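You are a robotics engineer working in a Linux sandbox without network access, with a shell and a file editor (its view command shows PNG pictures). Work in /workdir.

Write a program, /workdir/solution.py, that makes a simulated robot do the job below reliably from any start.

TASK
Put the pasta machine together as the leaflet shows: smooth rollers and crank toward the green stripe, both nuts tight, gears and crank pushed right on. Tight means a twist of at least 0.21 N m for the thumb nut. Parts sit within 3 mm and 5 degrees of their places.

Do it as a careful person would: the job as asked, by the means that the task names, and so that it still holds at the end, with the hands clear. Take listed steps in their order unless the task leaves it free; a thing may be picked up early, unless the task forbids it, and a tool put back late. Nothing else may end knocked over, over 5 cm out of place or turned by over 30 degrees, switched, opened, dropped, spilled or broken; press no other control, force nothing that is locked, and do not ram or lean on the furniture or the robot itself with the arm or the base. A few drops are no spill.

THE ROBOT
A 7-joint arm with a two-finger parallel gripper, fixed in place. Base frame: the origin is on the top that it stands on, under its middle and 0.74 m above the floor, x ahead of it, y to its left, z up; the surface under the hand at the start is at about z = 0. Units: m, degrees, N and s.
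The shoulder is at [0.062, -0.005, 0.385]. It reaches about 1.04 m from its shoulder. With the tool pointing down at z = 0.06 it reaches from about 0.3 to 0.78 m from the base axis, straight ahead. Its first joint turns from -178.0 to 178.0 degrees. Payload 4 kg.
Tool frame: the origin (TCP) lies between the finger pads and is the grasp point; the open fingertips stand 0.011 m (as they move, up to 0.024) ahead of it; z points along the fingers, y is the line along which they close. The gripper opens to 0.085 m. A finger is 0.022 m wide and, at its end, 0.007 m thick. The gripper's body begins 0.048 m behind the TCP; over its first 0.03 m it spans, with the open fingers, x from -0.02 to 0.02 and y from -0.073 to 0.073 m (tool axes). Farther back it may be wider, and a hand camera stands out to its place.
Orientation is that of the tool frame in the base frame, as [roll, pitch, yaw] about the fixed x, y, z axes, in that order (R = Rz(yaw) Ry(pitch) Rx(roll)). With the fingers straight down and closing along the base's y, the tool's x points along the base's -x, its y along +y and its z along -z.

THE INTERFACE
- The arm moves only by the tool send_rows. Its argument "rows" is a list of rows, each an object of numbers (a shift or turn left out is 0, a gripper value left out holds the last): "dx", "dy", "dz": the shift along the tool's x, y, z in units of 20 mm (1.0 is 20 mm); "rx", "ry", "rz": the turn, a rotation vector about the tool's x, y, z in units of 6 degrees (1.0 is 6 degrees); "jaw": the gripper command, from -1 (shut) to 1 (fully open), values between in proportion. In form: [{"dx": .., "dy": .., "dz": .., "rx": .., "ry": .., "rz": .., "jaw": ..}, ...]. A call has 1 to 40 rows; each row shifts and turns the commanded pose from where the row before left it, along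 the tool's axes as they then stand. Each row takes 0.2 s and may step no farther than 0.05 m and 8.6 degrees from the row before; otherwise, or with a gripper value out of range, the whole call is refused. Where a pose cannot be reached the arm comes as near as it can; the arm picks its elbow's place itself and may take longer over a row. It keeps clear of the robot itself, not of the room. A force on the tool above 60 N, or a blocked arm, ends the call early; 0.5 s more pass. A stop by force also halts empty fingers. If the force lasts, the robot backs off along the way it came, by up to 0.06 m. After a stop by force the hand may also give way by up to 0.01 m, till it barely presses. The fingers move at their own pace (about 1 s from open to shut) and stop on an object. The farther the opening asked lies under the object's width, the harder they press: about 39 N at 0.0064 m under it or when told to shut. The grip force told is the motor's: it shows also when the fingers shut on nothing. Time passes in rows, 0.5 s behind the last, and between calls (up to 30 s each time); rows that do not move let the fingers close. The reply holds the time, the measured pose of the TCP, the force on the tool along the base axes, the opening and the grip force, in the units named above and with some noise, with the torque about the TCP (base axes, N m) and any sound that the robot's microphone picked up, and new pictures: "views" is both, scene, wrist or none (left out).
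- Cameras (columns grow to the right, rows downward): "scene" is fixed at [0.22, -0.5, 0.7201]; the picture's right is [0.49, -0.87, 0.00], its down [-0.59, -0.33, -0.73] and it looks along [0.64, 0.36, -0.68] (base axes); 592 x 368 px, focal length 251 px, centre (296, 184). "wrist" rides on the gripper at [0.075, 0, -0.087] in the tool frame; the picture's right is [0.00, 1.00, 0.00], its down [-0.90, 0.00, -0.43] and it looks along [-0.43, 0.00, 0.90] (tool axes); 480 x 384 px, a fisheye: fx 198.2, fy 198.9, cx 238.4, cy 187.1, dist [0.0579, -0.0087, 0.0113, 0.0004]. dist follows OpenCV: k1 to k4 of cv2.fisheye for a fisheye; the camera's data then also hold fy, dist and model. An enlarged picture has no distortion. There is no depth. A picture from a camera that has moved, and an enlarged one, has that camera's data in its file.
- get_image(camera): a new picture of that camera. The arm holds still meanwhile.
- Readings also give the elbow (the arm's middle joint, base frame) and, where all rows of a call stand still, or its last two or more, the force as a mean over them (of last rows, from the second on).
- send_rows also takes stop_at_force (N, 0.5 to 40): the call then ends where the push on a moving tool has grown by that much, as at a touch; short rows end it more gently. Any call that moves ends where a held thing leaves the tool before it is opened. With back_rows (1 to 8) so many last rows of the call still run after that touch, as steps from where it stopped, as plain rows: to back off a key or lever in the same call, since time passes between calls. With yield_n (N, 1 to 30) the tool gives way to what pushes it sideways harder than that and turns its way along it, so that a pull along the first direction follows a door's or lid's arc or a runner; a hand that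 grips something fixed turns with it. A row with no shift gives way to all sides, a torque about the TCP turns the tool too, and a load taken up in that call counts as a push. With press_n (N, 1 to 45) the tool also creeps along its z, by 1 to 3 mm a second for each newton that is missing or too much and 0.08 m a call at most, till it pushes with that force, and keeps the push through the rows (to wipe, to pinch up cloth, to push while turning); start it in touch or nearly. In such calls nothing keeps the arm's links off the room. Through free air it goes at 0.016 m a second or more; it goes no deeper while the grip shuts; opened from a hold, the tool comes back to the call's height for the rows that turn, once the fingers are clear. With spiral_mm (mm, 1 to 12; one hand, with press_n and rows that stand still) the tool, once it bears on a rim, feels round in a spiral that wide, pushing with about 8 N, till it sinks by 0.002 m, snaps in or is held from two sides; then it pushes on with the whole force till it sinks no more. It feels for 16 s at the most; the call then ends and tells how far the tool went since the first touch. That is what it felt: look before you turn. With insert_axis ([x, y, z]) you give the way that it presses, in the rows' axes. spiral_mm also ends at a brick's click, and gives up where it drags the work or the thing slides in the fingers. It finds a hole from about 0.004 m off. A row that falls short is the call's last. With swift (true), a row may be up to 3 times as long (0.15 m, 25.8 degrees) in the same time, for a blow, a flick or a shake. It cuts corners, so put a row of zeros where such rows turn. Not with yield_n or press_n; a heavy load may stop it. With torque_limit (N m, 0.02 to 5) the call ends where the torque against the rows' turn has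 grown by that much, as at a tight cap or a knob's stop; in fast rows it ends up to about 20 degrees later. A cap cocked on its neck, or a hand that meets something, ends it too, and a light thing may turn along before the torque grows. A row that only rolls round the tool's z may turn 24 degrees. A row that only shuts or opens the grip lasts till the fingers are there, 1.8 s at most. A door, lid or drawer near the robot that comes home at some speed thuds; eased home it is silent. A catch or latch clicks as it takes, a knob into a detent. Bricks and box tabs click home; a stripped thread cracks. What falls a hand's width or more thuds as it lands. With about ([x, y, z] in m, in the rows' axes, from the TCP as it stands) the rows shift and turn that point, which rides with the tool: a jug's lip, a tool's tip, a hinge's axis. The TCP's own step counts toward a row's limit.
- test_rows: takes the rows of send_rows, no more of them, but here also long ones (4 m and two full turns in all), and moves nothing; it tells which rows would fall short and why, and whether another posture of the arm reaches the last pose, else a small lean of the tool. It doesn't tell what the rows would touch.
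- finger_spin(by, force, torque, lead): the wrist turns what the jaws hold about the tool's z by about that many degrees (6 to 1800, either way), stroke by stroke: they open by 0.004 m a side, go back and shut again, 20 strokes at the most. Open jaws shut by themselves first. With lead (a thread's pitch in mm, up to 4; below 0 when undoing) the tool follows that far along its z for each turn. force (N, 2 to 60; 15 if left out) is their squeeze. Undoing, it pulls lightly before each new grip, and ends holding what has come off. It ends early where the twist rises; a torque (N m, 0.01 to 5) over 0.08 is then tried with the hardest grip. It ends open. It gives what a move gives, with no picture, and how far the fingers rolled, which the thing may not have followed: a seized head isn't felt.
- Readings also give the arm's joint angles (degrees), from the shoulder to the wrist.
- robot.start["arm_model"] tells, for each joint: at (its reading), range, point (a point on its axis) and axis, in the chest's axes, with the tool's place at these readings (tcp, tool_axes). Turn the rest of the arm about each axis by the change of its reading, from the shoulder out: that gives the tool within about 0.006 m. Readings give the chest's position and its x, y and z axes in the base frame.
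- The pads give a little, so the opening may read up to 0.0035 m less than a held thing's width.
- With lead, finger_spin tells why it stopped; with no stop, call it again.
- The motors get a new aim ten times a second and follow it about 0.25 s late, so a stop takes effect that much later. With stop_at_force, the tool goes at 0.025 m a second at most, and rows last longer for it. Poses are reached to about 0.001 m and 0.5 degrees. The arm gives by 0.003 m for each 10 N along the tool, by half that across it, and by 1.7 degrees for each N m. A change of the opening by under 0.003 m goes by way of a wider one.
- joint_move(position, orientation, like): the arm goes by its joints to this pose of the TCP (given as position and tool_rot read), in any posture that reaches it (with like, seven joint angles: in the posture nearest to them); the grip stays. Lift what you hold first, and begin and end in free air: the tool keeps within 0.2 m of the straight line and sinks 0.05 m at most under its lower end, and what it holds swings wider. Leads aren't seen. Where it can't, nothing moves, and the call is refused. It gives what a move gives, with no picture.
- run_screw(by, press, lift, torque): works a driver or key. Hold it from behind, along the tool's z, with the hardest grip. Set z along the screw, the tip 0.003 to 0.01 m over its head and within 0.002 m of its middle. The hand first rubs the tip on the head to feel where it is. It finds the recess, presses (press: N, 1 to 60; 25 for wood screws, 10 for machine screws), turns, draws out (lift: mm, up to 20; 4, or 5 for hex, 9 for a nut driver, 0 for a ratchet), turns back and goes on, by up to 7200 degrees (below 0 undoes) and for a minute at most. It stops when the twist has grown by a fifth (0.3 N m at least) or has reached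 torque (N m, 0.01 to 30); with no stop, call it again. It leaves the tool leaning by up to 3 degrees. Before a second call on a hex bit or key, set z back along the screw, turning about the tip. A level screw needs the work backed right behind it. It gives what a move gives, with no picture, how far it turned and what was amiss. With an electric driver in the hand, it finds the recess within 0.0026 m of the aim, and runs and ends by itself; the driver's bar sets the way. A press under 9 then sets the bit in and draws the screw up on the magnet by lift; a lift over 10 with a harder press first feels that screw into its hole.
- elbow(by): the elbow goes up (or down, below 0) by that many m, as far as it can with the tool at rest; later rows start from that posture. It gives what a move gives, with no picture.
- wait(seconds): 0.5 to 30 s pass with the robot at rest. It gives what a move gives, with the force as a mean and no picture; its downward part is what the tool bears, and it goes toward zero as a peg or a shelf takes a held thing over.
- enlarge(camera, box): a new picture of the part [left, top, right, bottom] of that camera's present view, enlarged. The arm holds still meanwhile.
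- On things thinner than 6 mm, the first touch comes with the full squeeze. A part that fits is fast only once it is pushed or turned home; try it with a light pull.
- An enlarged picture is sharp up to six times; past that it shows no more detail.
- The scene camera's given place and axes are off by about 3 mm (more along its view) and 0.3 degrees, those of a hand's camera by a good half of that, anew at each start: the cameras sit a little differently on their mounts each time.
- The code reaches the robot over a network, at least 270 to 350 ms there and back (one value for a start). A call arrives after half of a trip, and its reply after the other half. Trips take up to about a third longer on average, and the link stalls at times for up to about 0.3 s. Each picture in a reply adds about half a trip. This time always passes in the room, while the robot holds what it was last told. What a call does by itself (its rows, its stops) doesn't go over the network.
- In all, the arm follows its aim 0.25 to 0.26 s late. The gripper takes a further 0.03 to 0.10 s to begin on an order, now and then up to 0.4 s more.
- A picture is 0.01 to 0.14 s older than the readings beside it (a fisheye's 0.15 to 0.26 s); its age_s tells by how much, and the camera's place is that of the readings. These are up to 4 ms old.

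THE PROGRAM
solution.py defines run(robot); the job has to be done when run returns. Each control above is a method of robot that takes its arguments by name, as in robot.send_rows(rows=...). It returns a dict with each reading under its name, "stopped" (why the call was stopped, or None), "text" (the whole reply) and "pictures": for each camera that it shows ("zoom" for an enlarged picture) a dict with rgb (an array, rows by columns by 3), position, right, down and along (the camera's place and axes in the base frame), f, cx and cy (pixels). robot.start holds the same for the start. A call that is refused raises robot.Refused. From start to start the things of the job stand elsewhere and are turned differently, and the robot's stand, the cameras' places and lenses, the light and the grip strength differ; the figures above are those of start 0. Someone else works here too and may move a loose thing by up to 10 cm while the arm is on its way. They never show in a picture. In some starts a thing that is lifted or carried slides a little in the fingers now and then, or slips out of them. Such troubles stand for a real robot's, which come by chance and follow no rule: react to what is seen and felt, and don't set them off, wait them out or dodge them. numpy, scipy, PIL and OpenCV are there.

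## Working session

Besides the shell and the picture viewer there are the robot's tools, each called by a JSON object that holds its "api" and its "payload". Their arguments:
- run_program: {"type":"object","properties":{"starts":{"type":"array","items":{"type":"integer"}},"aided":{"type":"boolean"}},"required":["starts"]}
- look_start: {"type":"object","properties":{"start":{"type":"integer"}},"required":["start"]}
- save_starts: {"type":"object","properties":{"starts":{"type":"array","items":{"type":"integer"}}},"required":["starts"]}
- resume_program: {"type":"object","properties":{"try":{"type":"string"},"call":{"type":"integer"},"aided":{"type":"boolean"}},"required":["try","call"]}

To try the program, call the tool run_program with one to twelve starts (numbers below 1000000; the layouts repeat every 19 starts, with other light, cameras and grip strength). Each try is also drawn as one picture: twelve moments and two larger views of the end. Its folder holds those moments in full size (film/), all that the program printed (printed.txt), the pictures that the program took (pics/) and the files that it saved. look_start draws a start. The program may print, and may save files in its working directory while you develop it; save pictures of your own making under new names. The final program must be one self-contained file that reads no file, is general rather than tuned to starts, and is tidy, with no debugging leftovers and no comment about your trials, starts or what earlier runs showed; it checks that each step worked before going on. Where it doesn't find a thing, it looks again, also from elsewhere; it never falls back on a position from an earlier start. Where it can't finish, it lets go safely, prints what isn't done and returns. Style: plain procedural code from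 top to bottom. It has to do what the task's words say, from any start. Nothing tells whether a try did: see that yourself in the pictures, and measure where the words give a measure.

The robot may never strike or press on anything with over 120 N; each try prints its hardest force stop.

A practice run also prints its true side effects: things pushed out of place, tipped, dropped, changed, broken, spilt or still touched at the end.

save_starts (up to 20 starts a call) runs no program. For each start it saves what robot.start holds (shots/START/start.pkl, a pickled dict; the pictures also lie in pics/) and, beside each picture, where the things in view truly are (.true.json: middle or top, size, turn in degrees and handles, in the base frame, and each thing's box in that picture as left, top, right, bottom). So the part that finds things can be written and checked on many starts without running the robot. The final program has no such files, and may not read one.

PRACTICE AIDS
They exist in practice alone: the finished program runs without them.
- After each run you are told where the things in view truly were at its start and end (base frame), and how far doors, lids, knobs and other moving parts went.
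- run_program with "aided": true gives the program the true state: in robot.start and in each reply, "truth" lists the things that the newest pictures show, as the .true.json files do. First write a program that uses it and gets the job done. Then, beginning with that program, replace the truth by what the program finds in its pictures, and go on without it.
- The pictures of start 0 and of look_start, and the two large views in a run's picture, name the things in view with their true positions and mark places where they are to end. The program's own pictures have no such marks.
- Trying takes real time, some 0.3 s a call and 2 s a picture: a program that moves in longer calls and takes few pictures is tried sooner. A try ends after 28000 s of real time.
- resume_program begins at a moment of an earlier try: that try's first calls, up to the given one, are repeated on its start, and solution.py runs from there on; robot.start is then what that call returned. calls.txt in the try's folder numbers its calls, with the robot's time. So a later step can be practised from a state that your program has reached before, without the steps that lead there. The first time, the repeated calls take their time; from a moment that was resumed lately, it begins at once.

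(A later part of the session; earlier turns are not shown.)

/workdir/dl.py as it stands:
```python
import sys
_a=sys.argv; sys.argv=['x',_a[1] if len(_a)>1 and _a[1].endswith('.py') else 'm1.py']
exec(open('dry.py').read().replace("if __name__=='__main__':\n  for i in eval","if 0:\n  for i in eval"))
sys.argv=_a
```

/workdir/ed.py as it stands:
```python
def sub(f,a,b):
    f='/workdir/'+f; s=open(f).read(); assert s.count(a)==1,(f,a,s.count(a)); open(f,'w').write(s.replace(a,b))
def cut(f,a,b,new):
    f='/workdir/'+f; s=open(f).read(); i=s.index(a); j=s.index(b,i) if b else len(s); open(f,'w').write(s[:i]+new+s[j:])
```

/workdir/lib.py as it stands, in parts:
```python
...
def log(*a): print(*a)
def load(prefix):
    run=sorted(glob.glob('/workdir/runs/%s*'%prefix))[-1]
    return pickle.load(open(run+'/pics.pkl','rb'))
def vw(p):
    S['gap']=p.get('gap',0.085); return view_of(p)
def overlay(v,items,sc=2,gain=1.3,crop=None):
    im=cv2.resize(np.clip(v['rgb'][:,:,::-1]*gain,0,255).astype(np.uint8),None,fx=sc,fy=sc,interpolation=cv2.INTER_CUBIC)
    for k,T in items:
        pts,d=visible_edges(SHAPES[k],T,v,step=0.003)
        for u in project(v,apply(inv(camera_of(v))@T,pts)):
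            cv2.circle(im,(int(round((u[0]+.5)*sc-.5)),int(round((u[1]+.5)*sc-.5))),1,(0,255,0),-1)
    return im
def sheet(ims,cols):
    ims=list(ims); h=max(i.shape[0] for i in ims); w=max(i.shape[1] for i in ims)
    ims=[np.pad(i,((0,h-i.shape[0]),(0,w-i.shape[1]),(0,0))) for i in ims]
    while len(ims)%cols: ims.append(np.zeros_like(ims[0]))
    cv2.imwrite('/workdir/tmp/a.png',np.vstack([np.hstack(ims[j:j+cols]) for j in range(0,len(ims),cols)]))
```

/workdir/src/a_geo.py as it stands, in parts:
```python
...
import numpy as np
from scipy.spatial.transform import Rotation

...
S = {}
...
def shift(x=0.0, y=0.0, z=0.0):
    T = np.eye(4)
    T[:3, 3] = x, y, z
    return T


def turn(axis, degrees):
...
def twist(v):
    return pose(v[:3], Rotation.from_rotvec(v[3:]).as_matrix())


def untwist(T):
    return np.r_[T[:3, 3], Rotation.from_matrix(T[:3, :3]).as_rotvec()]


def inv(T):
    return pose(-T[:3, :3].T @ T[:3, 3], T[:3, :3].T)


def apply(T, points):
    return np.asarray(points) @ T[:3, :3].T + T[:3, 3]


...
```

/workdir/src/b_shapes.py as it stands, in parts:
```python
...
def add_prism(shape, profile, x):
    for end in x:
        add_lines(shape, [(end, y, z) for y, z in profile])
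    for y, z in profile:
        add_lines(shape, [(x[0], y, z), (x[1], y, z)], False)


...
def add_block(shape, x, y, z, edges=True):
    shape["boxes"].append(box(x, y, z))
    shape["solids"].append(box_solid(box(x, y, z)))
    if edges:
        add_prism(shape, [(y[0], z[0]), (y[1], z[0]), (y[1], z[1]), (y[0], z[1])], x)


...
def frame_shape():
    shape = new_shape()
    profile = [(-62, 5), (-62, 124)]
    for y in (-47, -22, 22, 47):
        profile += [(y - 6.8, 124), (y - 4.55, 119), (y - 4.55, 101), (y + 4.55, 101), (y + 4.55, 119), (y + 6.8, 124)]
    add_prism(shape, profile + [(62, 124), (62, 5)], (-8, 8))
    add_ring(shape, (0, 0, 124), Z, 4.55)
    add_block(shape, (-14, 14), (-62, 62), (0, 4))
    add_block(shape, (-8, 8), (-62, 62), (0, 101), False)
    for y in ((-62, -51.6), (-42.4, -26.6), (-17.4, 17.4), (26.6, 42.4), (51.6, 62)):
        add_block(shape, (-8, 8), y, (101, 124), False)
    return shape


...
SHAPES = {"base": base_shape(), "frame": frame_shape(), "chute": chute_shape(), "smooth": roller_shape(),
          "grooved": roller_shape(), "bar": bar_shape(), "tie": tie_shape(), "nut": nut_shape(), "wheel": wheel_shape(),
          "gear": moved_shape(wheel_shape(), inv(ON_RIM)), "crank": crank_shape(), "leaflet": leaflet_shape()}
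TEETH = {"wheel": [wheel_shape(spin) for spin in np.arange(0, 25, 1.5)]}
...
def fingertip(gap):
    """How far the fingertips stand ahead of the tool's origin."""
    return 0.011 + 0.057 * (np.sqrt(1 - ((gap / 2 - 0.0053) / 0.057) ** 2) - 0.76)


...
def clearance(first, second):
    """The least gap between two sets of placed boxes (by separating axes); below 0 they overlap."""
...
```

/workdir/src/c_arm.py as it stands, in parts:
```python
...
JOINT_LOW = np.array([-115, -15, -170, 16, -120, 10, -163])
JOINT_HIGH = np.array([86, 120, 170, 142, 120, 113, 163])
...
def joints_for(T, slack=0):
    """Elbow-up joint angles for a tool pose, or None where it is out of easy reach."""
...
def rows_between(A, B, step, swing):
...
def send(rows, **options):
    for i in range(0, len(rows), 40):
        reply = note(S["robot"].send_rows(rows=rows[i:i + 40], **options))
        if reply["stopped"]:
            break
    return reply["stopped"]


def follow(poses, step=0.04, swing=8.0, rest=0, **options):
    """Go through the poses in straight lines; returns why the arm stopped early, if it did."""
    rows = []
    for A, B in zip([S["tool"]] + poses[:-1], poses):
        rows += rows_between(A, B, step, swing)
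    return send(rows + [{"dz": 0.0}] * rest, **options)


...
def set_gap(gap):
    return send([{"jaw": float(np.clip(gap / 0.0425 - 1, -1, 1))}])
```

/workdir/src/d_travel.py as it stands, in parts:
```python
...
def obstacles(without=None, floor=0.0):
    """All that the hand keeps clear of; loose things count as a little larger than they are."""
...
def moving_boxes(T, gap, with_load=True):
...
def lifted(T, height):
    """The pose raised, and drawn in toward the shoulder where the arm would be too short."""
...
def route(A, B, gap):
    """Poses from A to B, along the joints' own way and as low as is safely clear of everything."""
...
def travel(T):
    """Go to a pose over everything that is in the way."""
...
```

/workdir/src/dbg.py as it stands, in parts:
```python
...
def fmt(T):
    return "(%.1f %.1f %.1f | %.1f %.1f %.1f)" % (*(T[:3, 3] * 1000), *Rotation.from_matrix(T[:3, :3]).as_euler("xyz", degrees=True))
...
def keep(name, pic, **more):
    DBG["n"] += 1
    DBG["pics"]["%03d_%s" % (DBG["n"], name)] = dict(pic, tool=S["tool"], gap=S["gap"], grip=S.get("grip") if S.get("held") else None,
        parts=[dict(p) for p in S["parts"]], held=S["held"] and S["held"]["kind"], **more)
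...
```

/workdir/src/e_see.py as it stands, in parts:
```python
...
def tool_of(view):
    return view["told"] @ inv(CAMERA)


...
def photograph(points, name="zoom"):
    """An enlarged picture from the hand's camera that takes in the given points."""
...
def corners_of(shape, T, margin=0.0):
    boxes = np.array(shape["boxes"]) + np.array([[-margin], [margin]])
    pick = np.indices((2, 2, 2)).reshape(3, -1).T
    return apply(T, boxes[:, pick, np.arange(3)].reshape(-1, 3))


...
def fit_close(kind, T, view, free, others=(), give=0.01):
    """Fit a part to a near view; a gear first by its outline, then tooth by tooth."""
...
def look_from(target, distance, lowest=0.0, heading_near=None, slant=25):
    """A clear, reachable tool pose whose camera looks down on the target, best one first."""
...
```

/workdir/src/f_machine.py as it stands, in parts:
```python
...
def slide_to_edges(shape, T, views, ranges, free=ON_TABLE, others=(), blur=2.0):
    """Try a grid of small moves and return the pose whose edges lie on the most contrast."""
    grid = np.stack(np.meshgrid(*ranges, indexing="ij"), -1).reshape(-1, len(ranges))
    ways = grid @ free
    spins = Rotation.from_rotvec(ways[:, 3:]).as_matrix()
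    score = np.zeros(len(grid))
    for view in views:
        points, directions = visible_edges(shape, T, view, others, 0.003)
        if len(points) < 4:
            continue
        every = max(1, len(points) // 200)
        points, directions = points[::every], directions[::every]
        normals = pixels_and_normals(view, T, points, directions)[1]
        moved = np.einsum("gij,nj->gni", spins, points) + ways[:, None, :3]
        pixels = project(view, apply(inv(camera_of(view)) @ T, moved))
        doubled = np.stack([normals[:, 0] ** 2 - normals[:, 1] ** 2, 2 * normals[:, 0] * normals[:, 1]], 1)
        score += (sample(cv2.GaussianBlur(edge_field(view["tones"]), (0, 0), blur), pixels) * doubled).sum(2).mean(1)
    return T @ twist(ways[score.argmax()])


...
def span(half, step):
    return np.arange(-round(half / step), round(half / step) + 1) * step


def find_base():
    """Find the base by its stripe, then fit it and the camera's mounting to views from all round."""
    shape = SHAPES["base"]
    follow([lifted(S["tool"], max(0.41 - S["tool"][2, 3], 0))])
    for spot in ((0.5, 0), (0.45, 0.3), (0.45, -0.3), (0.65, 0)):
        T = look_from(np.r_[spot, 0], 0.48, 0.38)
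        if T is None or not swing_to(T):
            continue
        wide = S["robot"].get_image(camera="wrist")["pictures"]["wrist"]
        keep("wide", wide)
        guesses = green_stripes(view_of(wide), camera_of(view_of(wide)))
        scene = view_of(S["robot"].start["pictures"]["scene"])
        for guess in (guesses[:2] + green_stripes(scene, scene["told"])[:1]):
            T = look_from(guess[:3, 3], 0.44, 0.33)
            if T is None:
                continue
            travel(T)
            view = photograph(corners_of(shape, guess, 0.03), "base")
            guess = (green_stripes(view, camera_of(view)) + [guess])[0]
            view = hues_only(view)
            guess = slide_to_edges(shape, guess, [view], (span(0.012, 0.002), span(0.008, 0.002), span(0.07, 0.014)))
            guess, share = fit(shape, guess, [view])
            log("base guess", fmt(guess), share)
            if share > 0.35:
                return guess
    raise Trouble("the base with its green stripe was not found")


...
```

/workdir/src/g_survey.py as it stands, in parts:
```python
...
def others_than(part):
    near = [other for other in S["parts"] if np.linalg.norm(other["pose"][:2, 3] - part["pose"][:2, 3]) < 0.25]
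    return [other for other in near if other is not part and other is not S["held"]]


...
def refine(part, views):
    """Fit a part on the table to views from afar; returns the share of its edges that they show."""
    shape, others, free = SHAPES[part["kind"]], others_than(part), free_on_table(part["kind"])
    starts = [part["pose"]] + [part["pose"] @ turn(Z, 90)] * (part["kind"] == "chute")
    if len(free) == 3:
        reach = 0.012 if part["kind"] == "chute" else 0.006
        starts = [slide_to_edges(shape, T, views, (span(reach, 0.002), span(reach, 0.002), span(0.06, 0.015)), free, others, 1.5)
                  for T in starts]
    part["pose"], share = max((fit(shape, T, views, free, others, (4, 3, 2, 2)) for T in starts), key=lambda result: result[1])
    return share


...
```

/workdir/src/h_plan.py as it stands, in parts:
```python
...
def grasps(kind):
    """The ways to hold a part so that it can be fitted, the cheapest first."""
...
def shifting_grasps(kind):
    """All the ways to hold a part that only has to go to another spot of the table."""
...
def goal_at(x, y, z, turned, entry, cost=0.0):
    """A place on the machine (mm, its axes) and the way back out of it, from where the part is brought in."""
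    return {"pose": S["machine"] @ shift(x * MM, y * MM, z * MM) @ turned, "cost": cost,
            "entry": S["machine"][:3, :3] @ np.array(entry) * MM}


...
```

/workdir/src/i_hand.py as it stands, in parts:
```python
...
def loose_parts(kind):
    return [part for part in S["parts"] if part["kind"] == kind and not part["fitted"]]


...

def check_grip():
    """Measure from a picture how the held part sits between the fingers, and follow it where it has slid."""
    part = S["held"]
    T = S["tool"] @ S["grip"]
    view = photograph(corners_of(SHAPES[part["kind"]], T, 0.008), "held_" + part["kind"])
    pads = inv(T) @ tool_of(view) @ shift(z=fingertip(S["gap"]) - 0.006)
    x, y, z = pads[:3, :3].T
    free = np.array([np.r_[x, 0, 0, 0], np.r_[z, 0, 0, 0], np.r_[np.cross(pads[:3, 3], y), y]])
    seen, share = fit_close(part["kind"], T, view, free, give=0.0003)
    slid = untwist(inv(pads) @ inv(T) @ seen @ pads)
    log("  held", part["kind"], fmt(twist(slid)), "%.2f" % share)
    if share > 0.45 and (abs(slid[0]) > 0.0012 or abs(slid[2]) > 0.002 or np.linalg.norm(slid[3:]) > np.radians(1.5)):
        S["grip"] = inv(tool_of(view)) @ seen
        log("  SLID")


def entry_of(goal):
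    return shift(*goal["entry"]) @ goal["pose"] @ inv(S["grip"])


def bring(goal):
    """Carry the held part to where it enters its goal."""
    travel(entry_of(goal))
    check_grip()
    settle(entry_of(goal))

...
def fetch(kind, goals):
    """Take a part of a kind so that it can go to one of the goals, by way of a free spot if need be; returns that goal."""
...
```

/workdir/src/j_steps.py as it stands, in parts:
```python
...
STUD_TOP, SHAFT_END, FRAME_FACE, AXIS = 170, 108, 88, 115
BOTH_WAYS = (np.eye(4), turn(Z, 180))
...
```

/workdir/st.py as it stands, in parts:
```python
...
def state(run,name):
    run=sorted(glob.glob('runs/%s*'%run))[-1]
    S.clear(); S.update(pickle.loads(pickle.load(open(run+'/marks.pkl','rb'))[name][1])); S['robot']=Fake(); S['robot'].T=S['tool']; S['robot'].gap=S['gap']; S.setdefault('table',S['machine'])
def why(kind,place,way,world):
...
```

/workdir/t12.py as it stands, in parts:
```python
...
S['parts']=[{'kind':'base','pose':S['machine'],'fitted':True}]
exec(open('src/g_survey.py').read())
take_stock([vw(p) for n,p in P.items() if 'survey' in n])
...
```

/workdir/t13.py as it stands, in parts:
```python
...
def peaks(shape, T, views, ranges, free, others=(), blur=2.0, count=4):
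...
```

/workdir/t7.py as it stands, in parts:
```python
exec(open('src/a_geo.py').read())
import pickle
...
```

View /workdir/tmp/a.png

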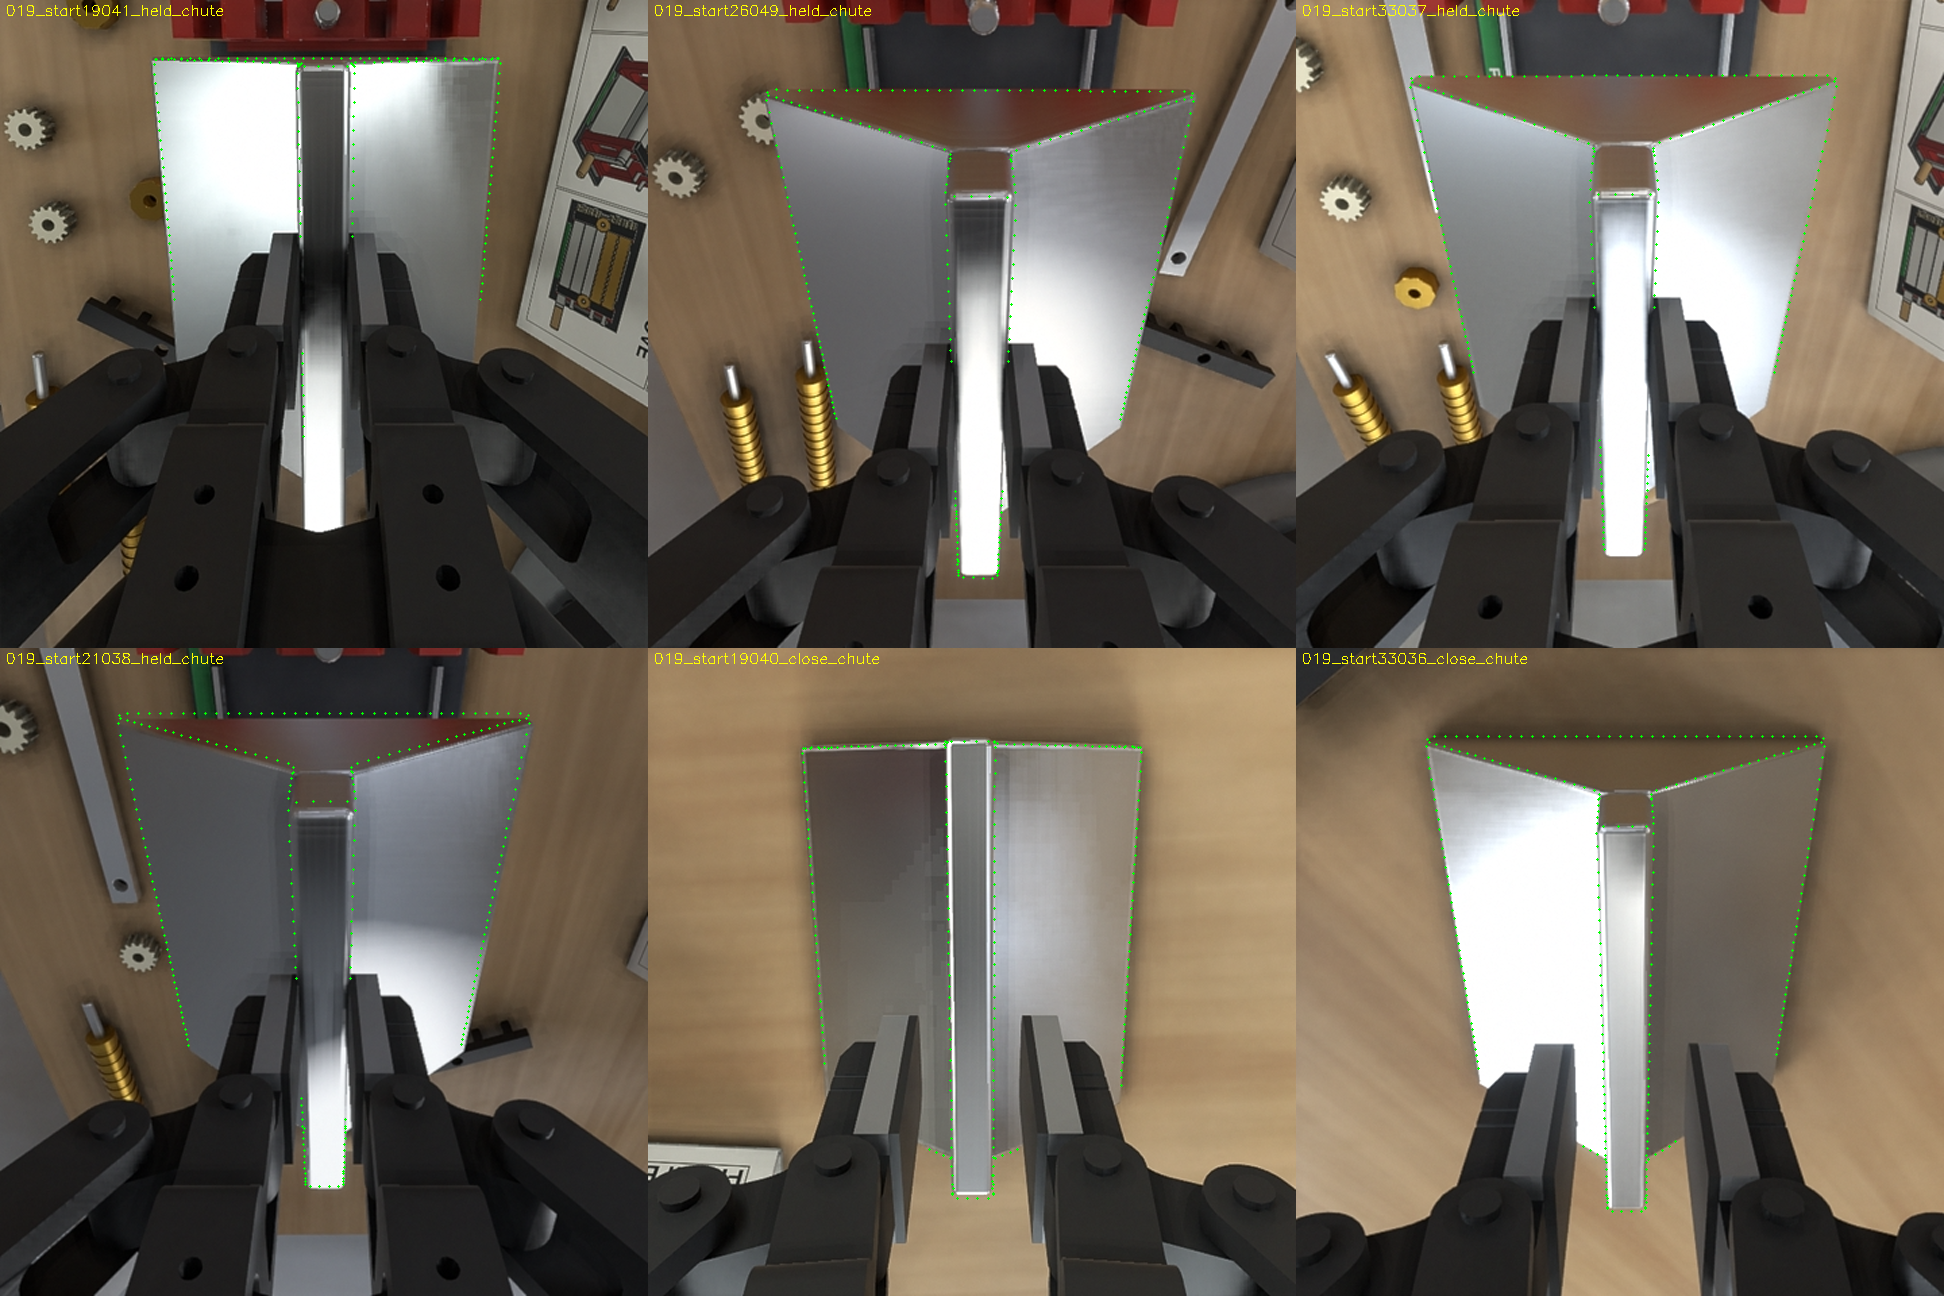

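```bash
cd /workdir; cat draw.py; cat > t15.py <<'EOF'
exec(open('st.py').read())
state('019_start19','roller4')
part=loose_parts('grooved')[0]; print(fmt(part['pose']), fmt(S['machine']))
world=obstacles(part)
print(Counter(why('grooved',part['pose'],w,world) for w in shifting_grasps('grooved')).most_common(12))
for p in S['parts']: print(p['kind'],fmt(p['pose']))
EOF
python3 t15.py
```

```text
import sys
ids=eval(sys.argv[1]); sys.argv=['x','m1.py']
exec(open('dry.py').read().split("if __name__")[0] if 0 else open('dry.py').read().replace("if __name__=='__main__':\n  for i in eval","if 0:\n  for i in eval"))
COL={'frame':(0,0,220),'chute':(150,150,150),'smooth':(220,220,120),'grooved':(0,180,220),'bar':(30,30,30),'tie':(220,0,220),'nut':(0,140,255),'gear':(0,160,0),'crank':(255,0,0),'base':(80,80,80),'leaflet':(200,200,200)}
def pic(i,k=0.36):
    im=np.full((int(720*k),int(1240*k),3),255,np.uint8); Mi=inv(S['machine'])
    def px(p): p=apply(Mi,p); return np.round(np.c_[(p[:,0]*1000+620)*k,(440-p[:,1]*1000)*k]).astype(np.int32)
    for p in S['parts']:
        for b in SHAPES[p['kind']]['boxes'][:1 if p['kind']=='leaflet' else None]:
            cv2.fillConvexPoly(im,cv2.convexHull(px(corners_of({'boxes':[b]},p['pose']))),COL[p['kind']])
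    for b in STAND: cv2.polylines(im,[cv2.convexHull(px(corners_of({'boxes':[b]},np.eye(4))))],True,(0,0,0))
    for r in (0.25,0.7): cv2.circle(im,tuple(int(v) for v in px(SHOULDER[None])[0]),int(r*1000*k),(180,180,255))
    cv2.putText(im,str(i),(5,15),0,0.6,(0,0,0),2); im[-1]=0; im[:,-1]=0
    return im
ims=[]
for i in ids: layout(i); ims.append(pic(i))
sheet(ims,4)
(443.3 241.0 0.0 | 0.0 0.0 -47.4) (471.0 -95.3 0.0 | 0.0 0.0 135.0)
[('ok', 168), ('j7', 24), ('h11-w0@[400 266 -50]', 16), ('j6', 6), ('j67', 2), ('j56', 2), ('j5', 2)]
base (471.0 -95.3 0.0 | 0.0 0.0 135.0)
leaflet (411.6 -262.2 0.0 | 0.0 0.0 129.0)
gear (621.6 33.1 0.0 | 0.0 0.0 135.0)
gear (571.2 75.3 0.0 | 0.0 0.0 135.0)
gear (622.7 -158.1 0.0 | 0.0 0.0 135.0)
gear (723.1 -54.5 0.0 | 0.0 0.0 135.0)
nut (639.8 -57.4 0.0 | 0.0 0.0 135.0)
nut (532.9 13.2 0.0 | 0.0 0.0 135.0)
smooth (504.2 -62.1 103.0 | 0.0 0.0 135.0)
smooth (486.6 -79.8 103.0 | 0.0 0.0 135.0)
grooved (455.4 -110.9 103.0 | 0.0 0.0 135.0)
tie (829.4 -127.4 0.0 | 0.0 0.0 -47.2)
bar (456.9 88.5 0.0 | 0.0 0.0 -75.0)
grooved (443.3 241.0 0.0 | 0.0 0.0 -47.4)
crank (238.4 5.5 0.0 | 0.0 0.0 52.9)
frame (527.6 -151.9 10.0 | 0.0 0.0 135.0)
chute (471.0 -95.3 10.0 | 0.0 0.0 135.0)
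bar (274.1 179.3 0.0 | 0.0 0.0 -110.5)
frame (414.4 -38.7 10.0 | 0.0 0.0 135.0)
```

```bash
cd /workdir; cat >> st.py <<'EOF'
def why_put(goal,hold,world):
    T = goal["pose"] @ hold.get("lying", np.eye(4)) @ hold["pose"]
    way = [shift(*(goal["entry"] * k)) @ T for k in (1, 0.5, 0.15, 0)] + [shift(*move) @ T for move in goal.get("onward", [])[::3]]
    way+=[way[-1] @ shift(z=-0.02), way[-1] @ shift(z=-0.04)]
    for U in way:
        if joints_for(U) is None:
            q=joints_for(U,90)
            return 'ik' if q is None else 'j'+''.join(str(k+1) for k in range(7) if not JOINT_LOW[k]<q[k]<JOINT_HIGH[k])
    for U in way:
        mb=moving_boxes(U,hold['width']+0.006,False)
        if clearance(mb,world)<0.001:
            for j in range(len(world[0])):
                for i in range(len(mb[0])):
                    if clearance(tuple(a[i:i+1] for a in mb),tuple(a[j:j+1] for a in world))<0.001: return 'h%d-w%d@%s'%(i,j,np.round(apply(inv(S['machine']),world[0][j])*1000).astype(int))
    return 'ok'
EOF
cat > t15.py <<'EOF'
exec(open('st.py').read())
state('019_start19','roller4')
part=loose_parts('grooved')[0]; world=obstacles(part); y=47
print(fmt(inv(S['machine'])@S['parts'][1]['pose']))
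for roll in (0,-10,-20,-28,-35,-45,-55):
  for higher in (0,3,6,9,12):
    goals = [goal_at(0, y, AXIS + higher, turn(X, roll) @ turned @ shift(z=-0.012), (0, 0, 42 - higher)) for turned in BOTH_WAYS]
    print(roll,higher,Counter(why_put(g,w,world) for g in goals for w in grasps('grooved') if w['cost']<25).most_common(5))
EOF
python3 t15.py; grep -h "leaflet" runs/019_start*/log.txt | cut -c1-80 | uniq
```

```text
(-76.0 160.0 0.0 | 0.0 0.0 -6.0)
0 0 [('h0-w27@[  0  22 115]', 40), ('h4-w27@[  0  22 115]', 28), ('j7', 16), ('j6', 4)]
0 3 [('h0-w27@[  0  22 115]', 40), ('h4-w27@[  0  22 115]', 28), ('j7', 16), ('j6', 4)]
0 6 [('h0-w27@[  0  22 115]', 40), ('h4-w27@[  0  22 115]', 28), ('j7', 16), ('j6', 4)]
0 9 [('h0-w27@[  0  22 115]', 40), ('h4-w27@[  0  22 115]', 28), ('j7', 16), ('j6', 4)]
0 12 [('h0-w27@[  0  22 115]', 40), ('h4-w27@[  0  22 115]', 28), ('j7', 16), ('j6', 4)]
-10 0 [('h0-w27@[  0  22 115]', 36), ('j7', 24), ('h4-w27@[  0  22 115]', 16), ('j56', 8), ('j6', 4)]
-10 3 [('h0-w27@[  0  22 115]', 36), ('j7', 24), ('h4-w27@[  0  22 115]', 16), ('j56', 8), ('j6', 4)]
-10 6 [('h0-w27@[  0  22 115]', 36), ('j7', 24), ('h4-w27@[  0  22 115]', 16), ('j56', 8), ('j6', 4)]
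-10 9 [('h0-w27@[  0  22 115]', 36), ('j7', 24), ('h4-w27@[  0  22 115]', 16), ('j56', 8), ('j6', 4)]
-10 12 [('h0-w27@[  0  22 115]', 34), ('j7', 20), ('h4-w27@[  0  22 115]', 18), ('j56', 8), ('j6', 4)]
-20 0 [('h0-w27@[  0  22 115]', 36), ('h4-w27@[  0  22 115]', 22), ('j7', 18), ('j5', 8), ('j6', 4)]
-20 3 [('h0-w27@[  0  22 115]', 36), ('h4-w27@[  0  22 115]', 22), ('j7', 18), ('j5', 8), ('j6', 4)]
-20 6 [('h0-w27@[  0  22 115]', 36), ('h4-w27@[  0  22 115]', 22), ('j7', 18), ('j5', 8), ('j6', 4)]
-20 9 [('h0-w27@[  0  22 115]', 34), ('h4-w27@[  0  22 115]', 20), ('j7', 18), ('j5', 8), ('ok', 4)]
-20 12 [('ok', 28), ('h0-w27@[  0  22 115]', 22), ('j7', 18), ('h4-w27@[  0  22 115]', 8), ('j5', 8)]
-28 0 [('h0-w27@[  0  22 115]', 40), ('h4-w27@[  0  22 115]', 36), ('j45', 8), ('j7', 4)]
-28 3 [('h0-w27@[  0  22 115]', 40), ('h4-w27@[  0  22 115]', 36), ('j45', 8), ('j7', 4)]
-28 6 [('h0-w27@[  0  22 115]', 40), ('h4-w27@[  0  22 115]', 36), ('j45', 8), ('j7', 4)]
-28 9 [('h0-w27@[  0  22 115]', 32), ('h4-w27@[  0  22 115]', 28), ('ok', 16), ('j45', 8), ('j7', 4)]
-28 12 [('ok', 48), ('h0-w27@[  0  22 115]', 16), ('h4-w27@[  0  22 115]', 12), ('j45', 8), ('j7', 4)]
-35 0 [('h0-w27@[  0  22 115]', 28), ('h4-w27@[  0  22 115]', 28), ('h13-w14@[-57 337 270]', 24), ('j45', 8)]
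-35 3 [('h0-w27@[  0  22 115]', 28), ('h4-w27@[  0  22 115]', 28), ('h13-w14@[-57 337 270]', 24), ('j45', 8)]
-35 6 [('h0-w27@[  0  22 115]', 28), ('h4-w27@[  0  22 115]', 28), ('h13-w14@[-57 337 270]', 24), ('j45', 8)]
-35 9 [('ok', 24), ('h0-w27@[  0  22 115]', 20), ('h4-w27@[  0  22 115]', 20), ('h13-w14@[-57 337 270]', 16), ('j45', 8)]
-35 12 [('ok', 56), ('h13-w14@[-57 337 270]', 16), ('j45', 8), ('h0-w27@[  0  22 115]', 4), ('h4-w27@[  0  22 115]', 4)]
-45 0 [('h13-w14@[-57 337 270]', 32), ('h13-w13@[-58 328 234]', 14), ('h0-w27@[  0  22 115]', 12), ('h4-w27@[  0  22 115]', 12), ('h12-w13@[-58 328 234]', 10)]
-45 3 [('h13-w14@[-57 337 270]', 32), ('h13-w13@[-58 328 234]', 14), ('h0-w27@[  0  22 115]', 12), ('h4-w27@[  0  22 115]', 12), ('h12-w13@[-58 328 234]', 10)]
-45 6 [('h13-w14@[-57 337 270]', 32), ('h13-w13@[-58 328 234]', 14), ('h0-w27@[  0  22 115]', 12), ('h4-w27@[  0  22 115]', 12), ('h12-w13@[-58 328 234]', 10)]
-45 9 [('h13-w14@[-57 337 270]', 32), ('ok', 16), ('h13-w13@[-58 328 234]', 14), ('h12-w13@[-58 328 234]', 10), ('j4', 8)]
-45 12 [('ok', 32), ('h13-w14@[-57 337 270]', 24), ('h13-w13@[-58 328 234]', 14), ('h12-w13@[-58 328 234]', 10), ('j4', 8)]
-55 0 [('h12-w12@[-59 318 198]', 24), ('h13-w14@[-57 337 270]', 24), ('h13-w13@[-58 328 234]', 20), ('h12-w13@[-58 328 234]', 20)]
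-55 3 [('h12-w12@[-59 318 198]', 24), ('h13-w14@[-57 337 270]', 24), ('h13-w13@[-58 328 234]', 20), ('h12-w13@[-58 328 234]', 20)]
-55 6 [('h12-w12@[-59 318 198]', 24), ('h13-w14@[-57 337 270]', 24), ('h13-w13@[-58 328 234]', 20), ('h12-w13@[-58 328 234]', 20)]
-55 9 [('h12-w12@[-59 318 198]', 24), ('h13-w14@[-57 337 270]', 24), ('h13-w13@[-58 328 234]', 20), ('h12-w13@[-58 328 234]', 20)]
-55 12 [('h12-w12@[-59 318 198]', 24), ('h13-w14@[-57 337 270]', 24), ('h13-w13@[-58 328 234]', 20), ('h12-w13@[-58 328 234]', 20)]
  part leaflet (-76.0 160.0 0.0 | 0.0 0.0 -6.0) 0.47
  part leaflet (40.0 204.0 0.0 | 0.0 0.0 2.0) 0.49
  part leaflet (-44.0 228.0 0.0 | 0.0 0.0 0.0) 0.48
  part leaflet (-116.0 200.0 0.0 | 0.0 0.0 -2.0) 0.46
  part leaflet (-120.0 200.0 0.0 | 0.0 0.0 -4.0) 0.47
  part leaflet (68.0 200.0 0.0 | 0.0 0.0 0.0) 0.49
  part leaflet (-40.0 156.0 0.0 | 0.0 0.0 8.0) 0.45
  part leaflet (-36.0 156.0 0.0 | 0.0 0.0 8.0) 0.46
```

```bash
cd /workdir
cat > e.py <<'EOF'
exec(open('/workdir/ed.py').read())
# frame windows
sub('src/b_shapes.py','''    add_block(shape, (-8, 8), (-62, 62), (0, 101), False)
''','''    for y, z in (((-62, 62), (0, 18)), ((-62, 62), (82, 101)), ((-62, -48), (18, 82)), ((-12, 12), (18, 82)), ((48, 62), (18, 82))):
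        add_block(shape, (-8, 8), y, z, False)
    for side in (-1, 1):
        add_prism(shape, [(12 * side, 18), (48 * side, 18), (48 * side, 82), (12 * side, 82)], (-8, 8))
''')
# several candidates from the grid search
sub('src/a_geo.py','from scipy.spatial','from scipy.ndimage import gaussian_filter, maximum_filter\nfrom scipy.spatial')
sub('src/f_machine.py','''    """Try a grid of small moves and return the pose whose edges lie on the most contrast."""''','''    """Try a grid of small moves; returns the poses whose edges lie on more contrast than those next to them, best first."""''')
sub('src/f_machine.py','''    return T @ twist(ways[score.argmax()])
''','''    peaks = np.nonzero(maximum_filter(score.reshape([len(steps) for steps in ranges]), 3).ravel() == score)[0]
    return [T @ twist(ways[i]) for i in peaks[np.argsort(-score[peaks])][:4]]
''')
sub('src/f_machine.py','span(0.07, 0.014)))','span(0.07, 0.014)))[0]')
sub('src/g_survey.py','''        starts = [slide_to_edges(shape, T, views, (span(reach, 0.002), span(reach, 0.002), span(0.06, 0.015)), free, others, 1.5)
                  for T in starts]''','''        ranges = span(reach, 0.002), span(reach, 0.002), span(0.06, 0.015)
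        starts = [slide_to_edges(shape, T, views, ranges, free, others, 1.5)[0] for T in starts]''')
cut('src/i_hand.py','def check_grip():','def entry_of(goal):','''def check_grip():
    """Measure from a picture how the held part sits between the fingers; returns whether it has slid."""
    kind, T = S["held"]["kind"], S["tool"] @ S["grip"]
    deepest = {"frame": 0.026, "chute": 0.016}.get(kind, 0.006)
    view = photograph(corners_of(SHAPES[kind], T, 0.008), "held_" + kind)
    pads = inv(T) @ tool_of(view) @ shift(z=fingertip(S["gap"]) - 0.006)
    x, y, z = pads[:3, :3].T
    free = np.array([np.r_[x, 0, 0, 0], np.r_[z, 0, 0, 0], np.r_[np.cross(pads[:3, 3], y), y]])
    others = others_than(S["held"])
    seen, share = fit_close(kind, T, view, free, others, 0.0003)
    ranges = span(0.012, 0.001), np.arange(-0.002, deepest, 0.001), span(0.24, 0.02)
    starts = [T] + ([] if kind in TEETH else slide_to_edges(SHAPES[kind], T, [view], ranges, free, others, 2.5))
    moved, better = max((fit_close(kind, start, view, free, others, 0.002) for start in starts), key=lambda result: result[1])
    log("  held", kind, fmt(inv(pads) @ inv(T) @ seen @ pads), "%.2f" % share, fmt(inv(pads) @ inv(T) @ moved @ pads), "%.2f" % better)
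    if better > share + 0.1:
        seen, share = moved, better
    slid = untwist(inv(pads) @ inv(T) @ seen @ pads)
    if share < 0.45 or (abs(slid[0]) < 0.0012 and abs(slid[2]) < 0.002 and abs(slid[4]) < np.radians(1.5)):
        return False
    S["grip"] = inv(tool_of(view)) @ seen
    log("  SLID")
    return True


''')
EOF
python3 e.py; cat ed.py
cat > t14.py <<'EOF'
exec(open('lib.py').read())
P=load('019_start29'); S['mount']=P['info']['mount']; M=P['info']['machine']
ims=[]
for k in ('031_held_frame','034_drop','038_survey','041_survey'):
    v=vw(P[k]); ims.append(overlay(v,[('frame',M@shift(-0.08,0,0.01))],1.8,1.0))
sheet(ims,2)
EOF
python3 t14.py
```

```text
def sub(f,a,b):
    f='/workdir/'+f; s=open(f).read(); assert s.count(a)==1,(f,a,s.count(a)); open(f,'w').write(s.replace(a,b))
def cut(f,a,b,new):
    f='/workdir/'+f; s=open(f).read(); i=s.index(a); j=s.index(b,i) if b else len(s); open(f,'w').write(s[:i]+new+s[j:])
```

View /workdir/tmp/a.png

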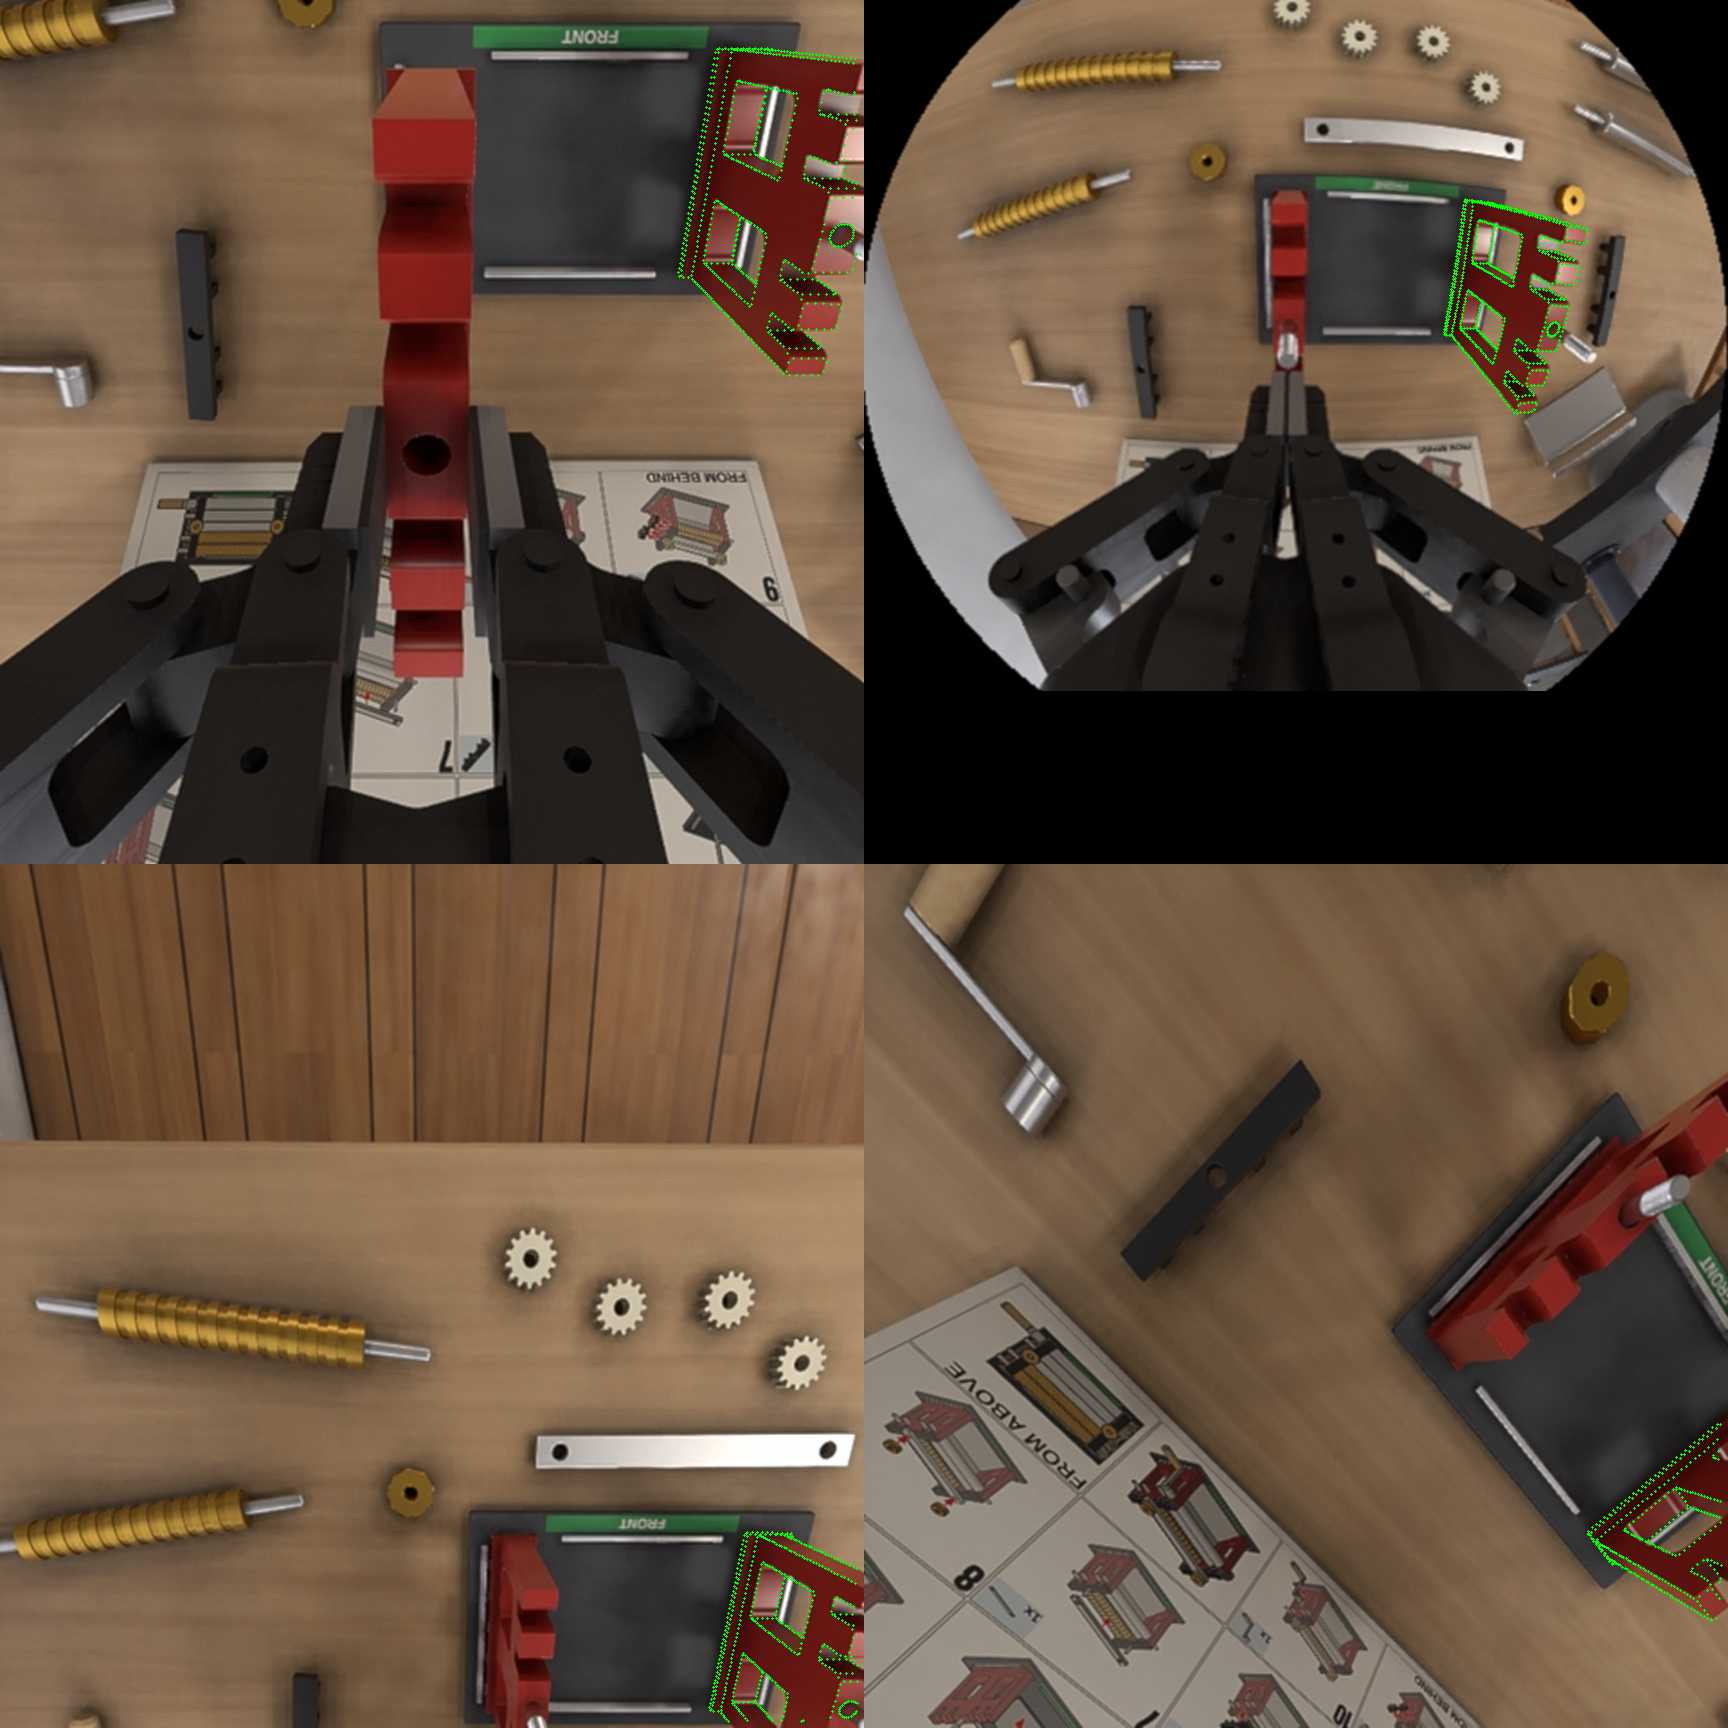

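```bash
cd /workdir; cat > src/g_zstray.py <<'EOF'


# ---------------------------------------------------------------- finding a part that has fallen, however it lies

def views_round(spot, half):
    """Pictures of the space round a spot from above and from the sides that the hand can get to."""
    T = next(filter(lambda T: T is not None, (look_from(spot, far, 0.23) for far in (0.33, 0.38, 0.44))), None)
    views = []
    for move in [] if T is None else ((0, 0), (0, -0.17), (0.15, 0), (0, 0.17), (-0.1, 0)):
        for share in (1, 0.6):
            U = lifted(shift(*T[:2, :2] @ move * share) @ T, 0.001)
            if joints_for(U) is not None and clearance(moving_boxes(U, S["gap"]), obstacles()) > 0.022:
                travel(U)
                views.append(photograph(corners_of({"boxes": [np.array([[-half] * 3, [half] * 3]) * [1, 1, 0.4]]}, shift(*spot)), "round"))
                break
    return views
EOF
cat > x3.py <<'EOF'


def drop_on_way(B, frac, seed):
    path = route(S["tool"], B, S["gap"])
    rows = []
    for P, Q in zip([S["tool"]] + path[:-1], path):
        rows += rows_between(P, Q, 0.035, 7.5)
    k = min(int(frac * len(rows)), len(rows) - 1)
    rows = rows[:k + 3] + [{"dz": 0.0}] * 4
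    rows[k] = dict(rows[k], jaw=float((S["width"] + 0.012) / 0.0425 - 1))
    for i in range(0, len(rows), 40): send(rows[i:i + 40])


def trial(kind, goals, frac, tumble=0, tag=""):
    goal = fetch(kind, goals)
    part = S["held"]
    B = entry_of(goal)
    if tumble:
        travel(lifted(S["tool"], 0.12))
        for axis, sign in ((X, 1), (X, -1), (Y, 1), (Y, -1)):
            U = S["tool"] @ turn(axis, sign * tumble)
            if joints_for(U) is not None and clearance(moving_boxes(U, S["gap"]), obstacles()) > 0.01:
                follow([U]); break
        set_gap(S["width"] + 0.03)
    else:
        drop_on_way(B, frac, 0)
    where = (S["tool"] @ S["grip"])[:3, 3]
    S["held"] = None
    S["parts"] = [p for p in S["parts"] if p is not part]
    follow([lifted(S["tool"], 0.08)])
    set_gap(0.085)
    S["robot"].wait(seconds=3)
    reply = S["robot"].get_image(camera="scene")
    keep("scene_" + kind, reply["pictures"]["scene"], truth=reply.get("truth"), where=where)
    log("DROP", kind, frac, tumble, np.round(where * 1000))
    new = [t for t in reply.get("truth") or [] if t not in SEEN]
    log("   new", new)
    return where


SEEN = []
EOF
python3 - <<'EOF'
import pickle
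P=pickle.load(open('/workdir/runs/019_start33/pics.pkl','rb'))
t=P['info']['truth']; print(type(t)); print(t[:20] if isinstance(t,list) else t)
EOF
```

```text
<class 'list'>
[{'name': 'side frame', 'centre': [0.627, -0.229, 0.062], 'size': [0.028, 0.124, 0.124], 'yaw': 142.0, 'tilt': 0, 'foot_top_z': [0.0, 0.124]}, {'name': 'bearing bar', 'centre': [0.666, -0.28, 0.011], 'size': [0.016, 0.124, 0.023], 'yaw': 133.0, 'tilt': 0, 'foot_top_z': [0.0, 0.023]}, {'name': 'side frame', 'centre': [0.403, -0.01, 0.062], 'size': [0.028, 0.124, 0.124], 'yaw': 127.0, 'tilt': 0, 'foot_top_z': [0.0, 0.124]}, {'name': 'bearing bar', 'centre': [0.375, 0.066, 0.011], 'size': [0.016, 0.124, 0.023], 'yaw': 126.0, 'tilt': 0, 'foot_top_z': [0.0, 0.023]}, {'name': 'pasta chute', 'centre': [0.8, -0.368, 0.031], 'size': [0.128, 0.11, 0.062], 'yaw': -81.0, 'tilt': 0, 'foot_top_z': [0.0, 0.062]}, {'name': 'smooth roller', 'centre': [0.901, -0.197, 0.012], 'size': [0.024, 0.024, 0.216], 'yaw': 45.0, 'tilt': 90, 'foot_top_z': [-0.002, 0.026]}, {'name': 'roller gear', 'centre': [0.739, -0.093, 0.007], 'size': [0.024, 0.024, 0.014], 'yaw': 129.0, 'tilt': 0, 'foot_top_z': [0.0, 0.014]}, {'name': 'smooth roller', 'centre': [0.832, -0.211, 0.012], 'size': [0.024, 0.024, 0.216], 'yaw': 45.0, 'tilt': 90, 'foot_top_z': [-0.002, 0.026]}, {'name': 'roller gear', 'centre': [0.706, -0.037, 0.007], 'size': [0.024, 0.024, 0.014], 'yaw': -107.0, 'tilt': 0, 'foot_top_z': [0.0, 0.014]}, {'name': 'grooved roller', 'centre': [0.469, 0.274, 0.012], 'size': [0.024, 0.024, 0.216], 'yaw': 52.0, 'tilt': 90, 'foot_top_z': [-0.002, 0.026]}, {'name': 'roller gear', 'centre': [0.679, 0.021, 0.007], 'size': [0.024, 0.024, 0.014], 'yaw': 172.0, 'tilt': 0, 'foot_top_z': [0.0, 0.014]}, {'name': 'grooved roller', 'centre': [0.42,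 0.212, 0.012], 'size': [0.024, 0.024, 0.216], 'yaw': 46.0, 'tilt': 90, 'foot_top_z': [-0.002, 0.026]}, {'name': 'roller gear', 'centre': [0.614, 0.079, 0.007], 'size': [0.024, 0.024, 0.014], 'yaw': -124.0, 'tilt': 0, 'foot_top_z': [0.0, 0.014]}, {'name': 'tie bar', 'centre': [0.629, -0.026, 0.005], 'size': [0.188, 0.018, 0.01], 'yaw': 136.0, 'tilt': 0, 'foot_top_z': [0.0, 0.01]}, {'name': 'roller crank', 'centre': [0.269, 0.133, 0.01], 'size': [0.09, 0.02, 0.078], 'yaw': 171.0, 'tilt': 90, 'foot_top_z': [0.0, 0.02]}, {'name': 'thumb nut', 'centre': [0.726, -0.175, 0.007], 'size': [0.028, 0.028, 0.014], 'yaw': 138.0, 'tilt': 0, 'foot_top_z': [0.0, 0.014]}]
```

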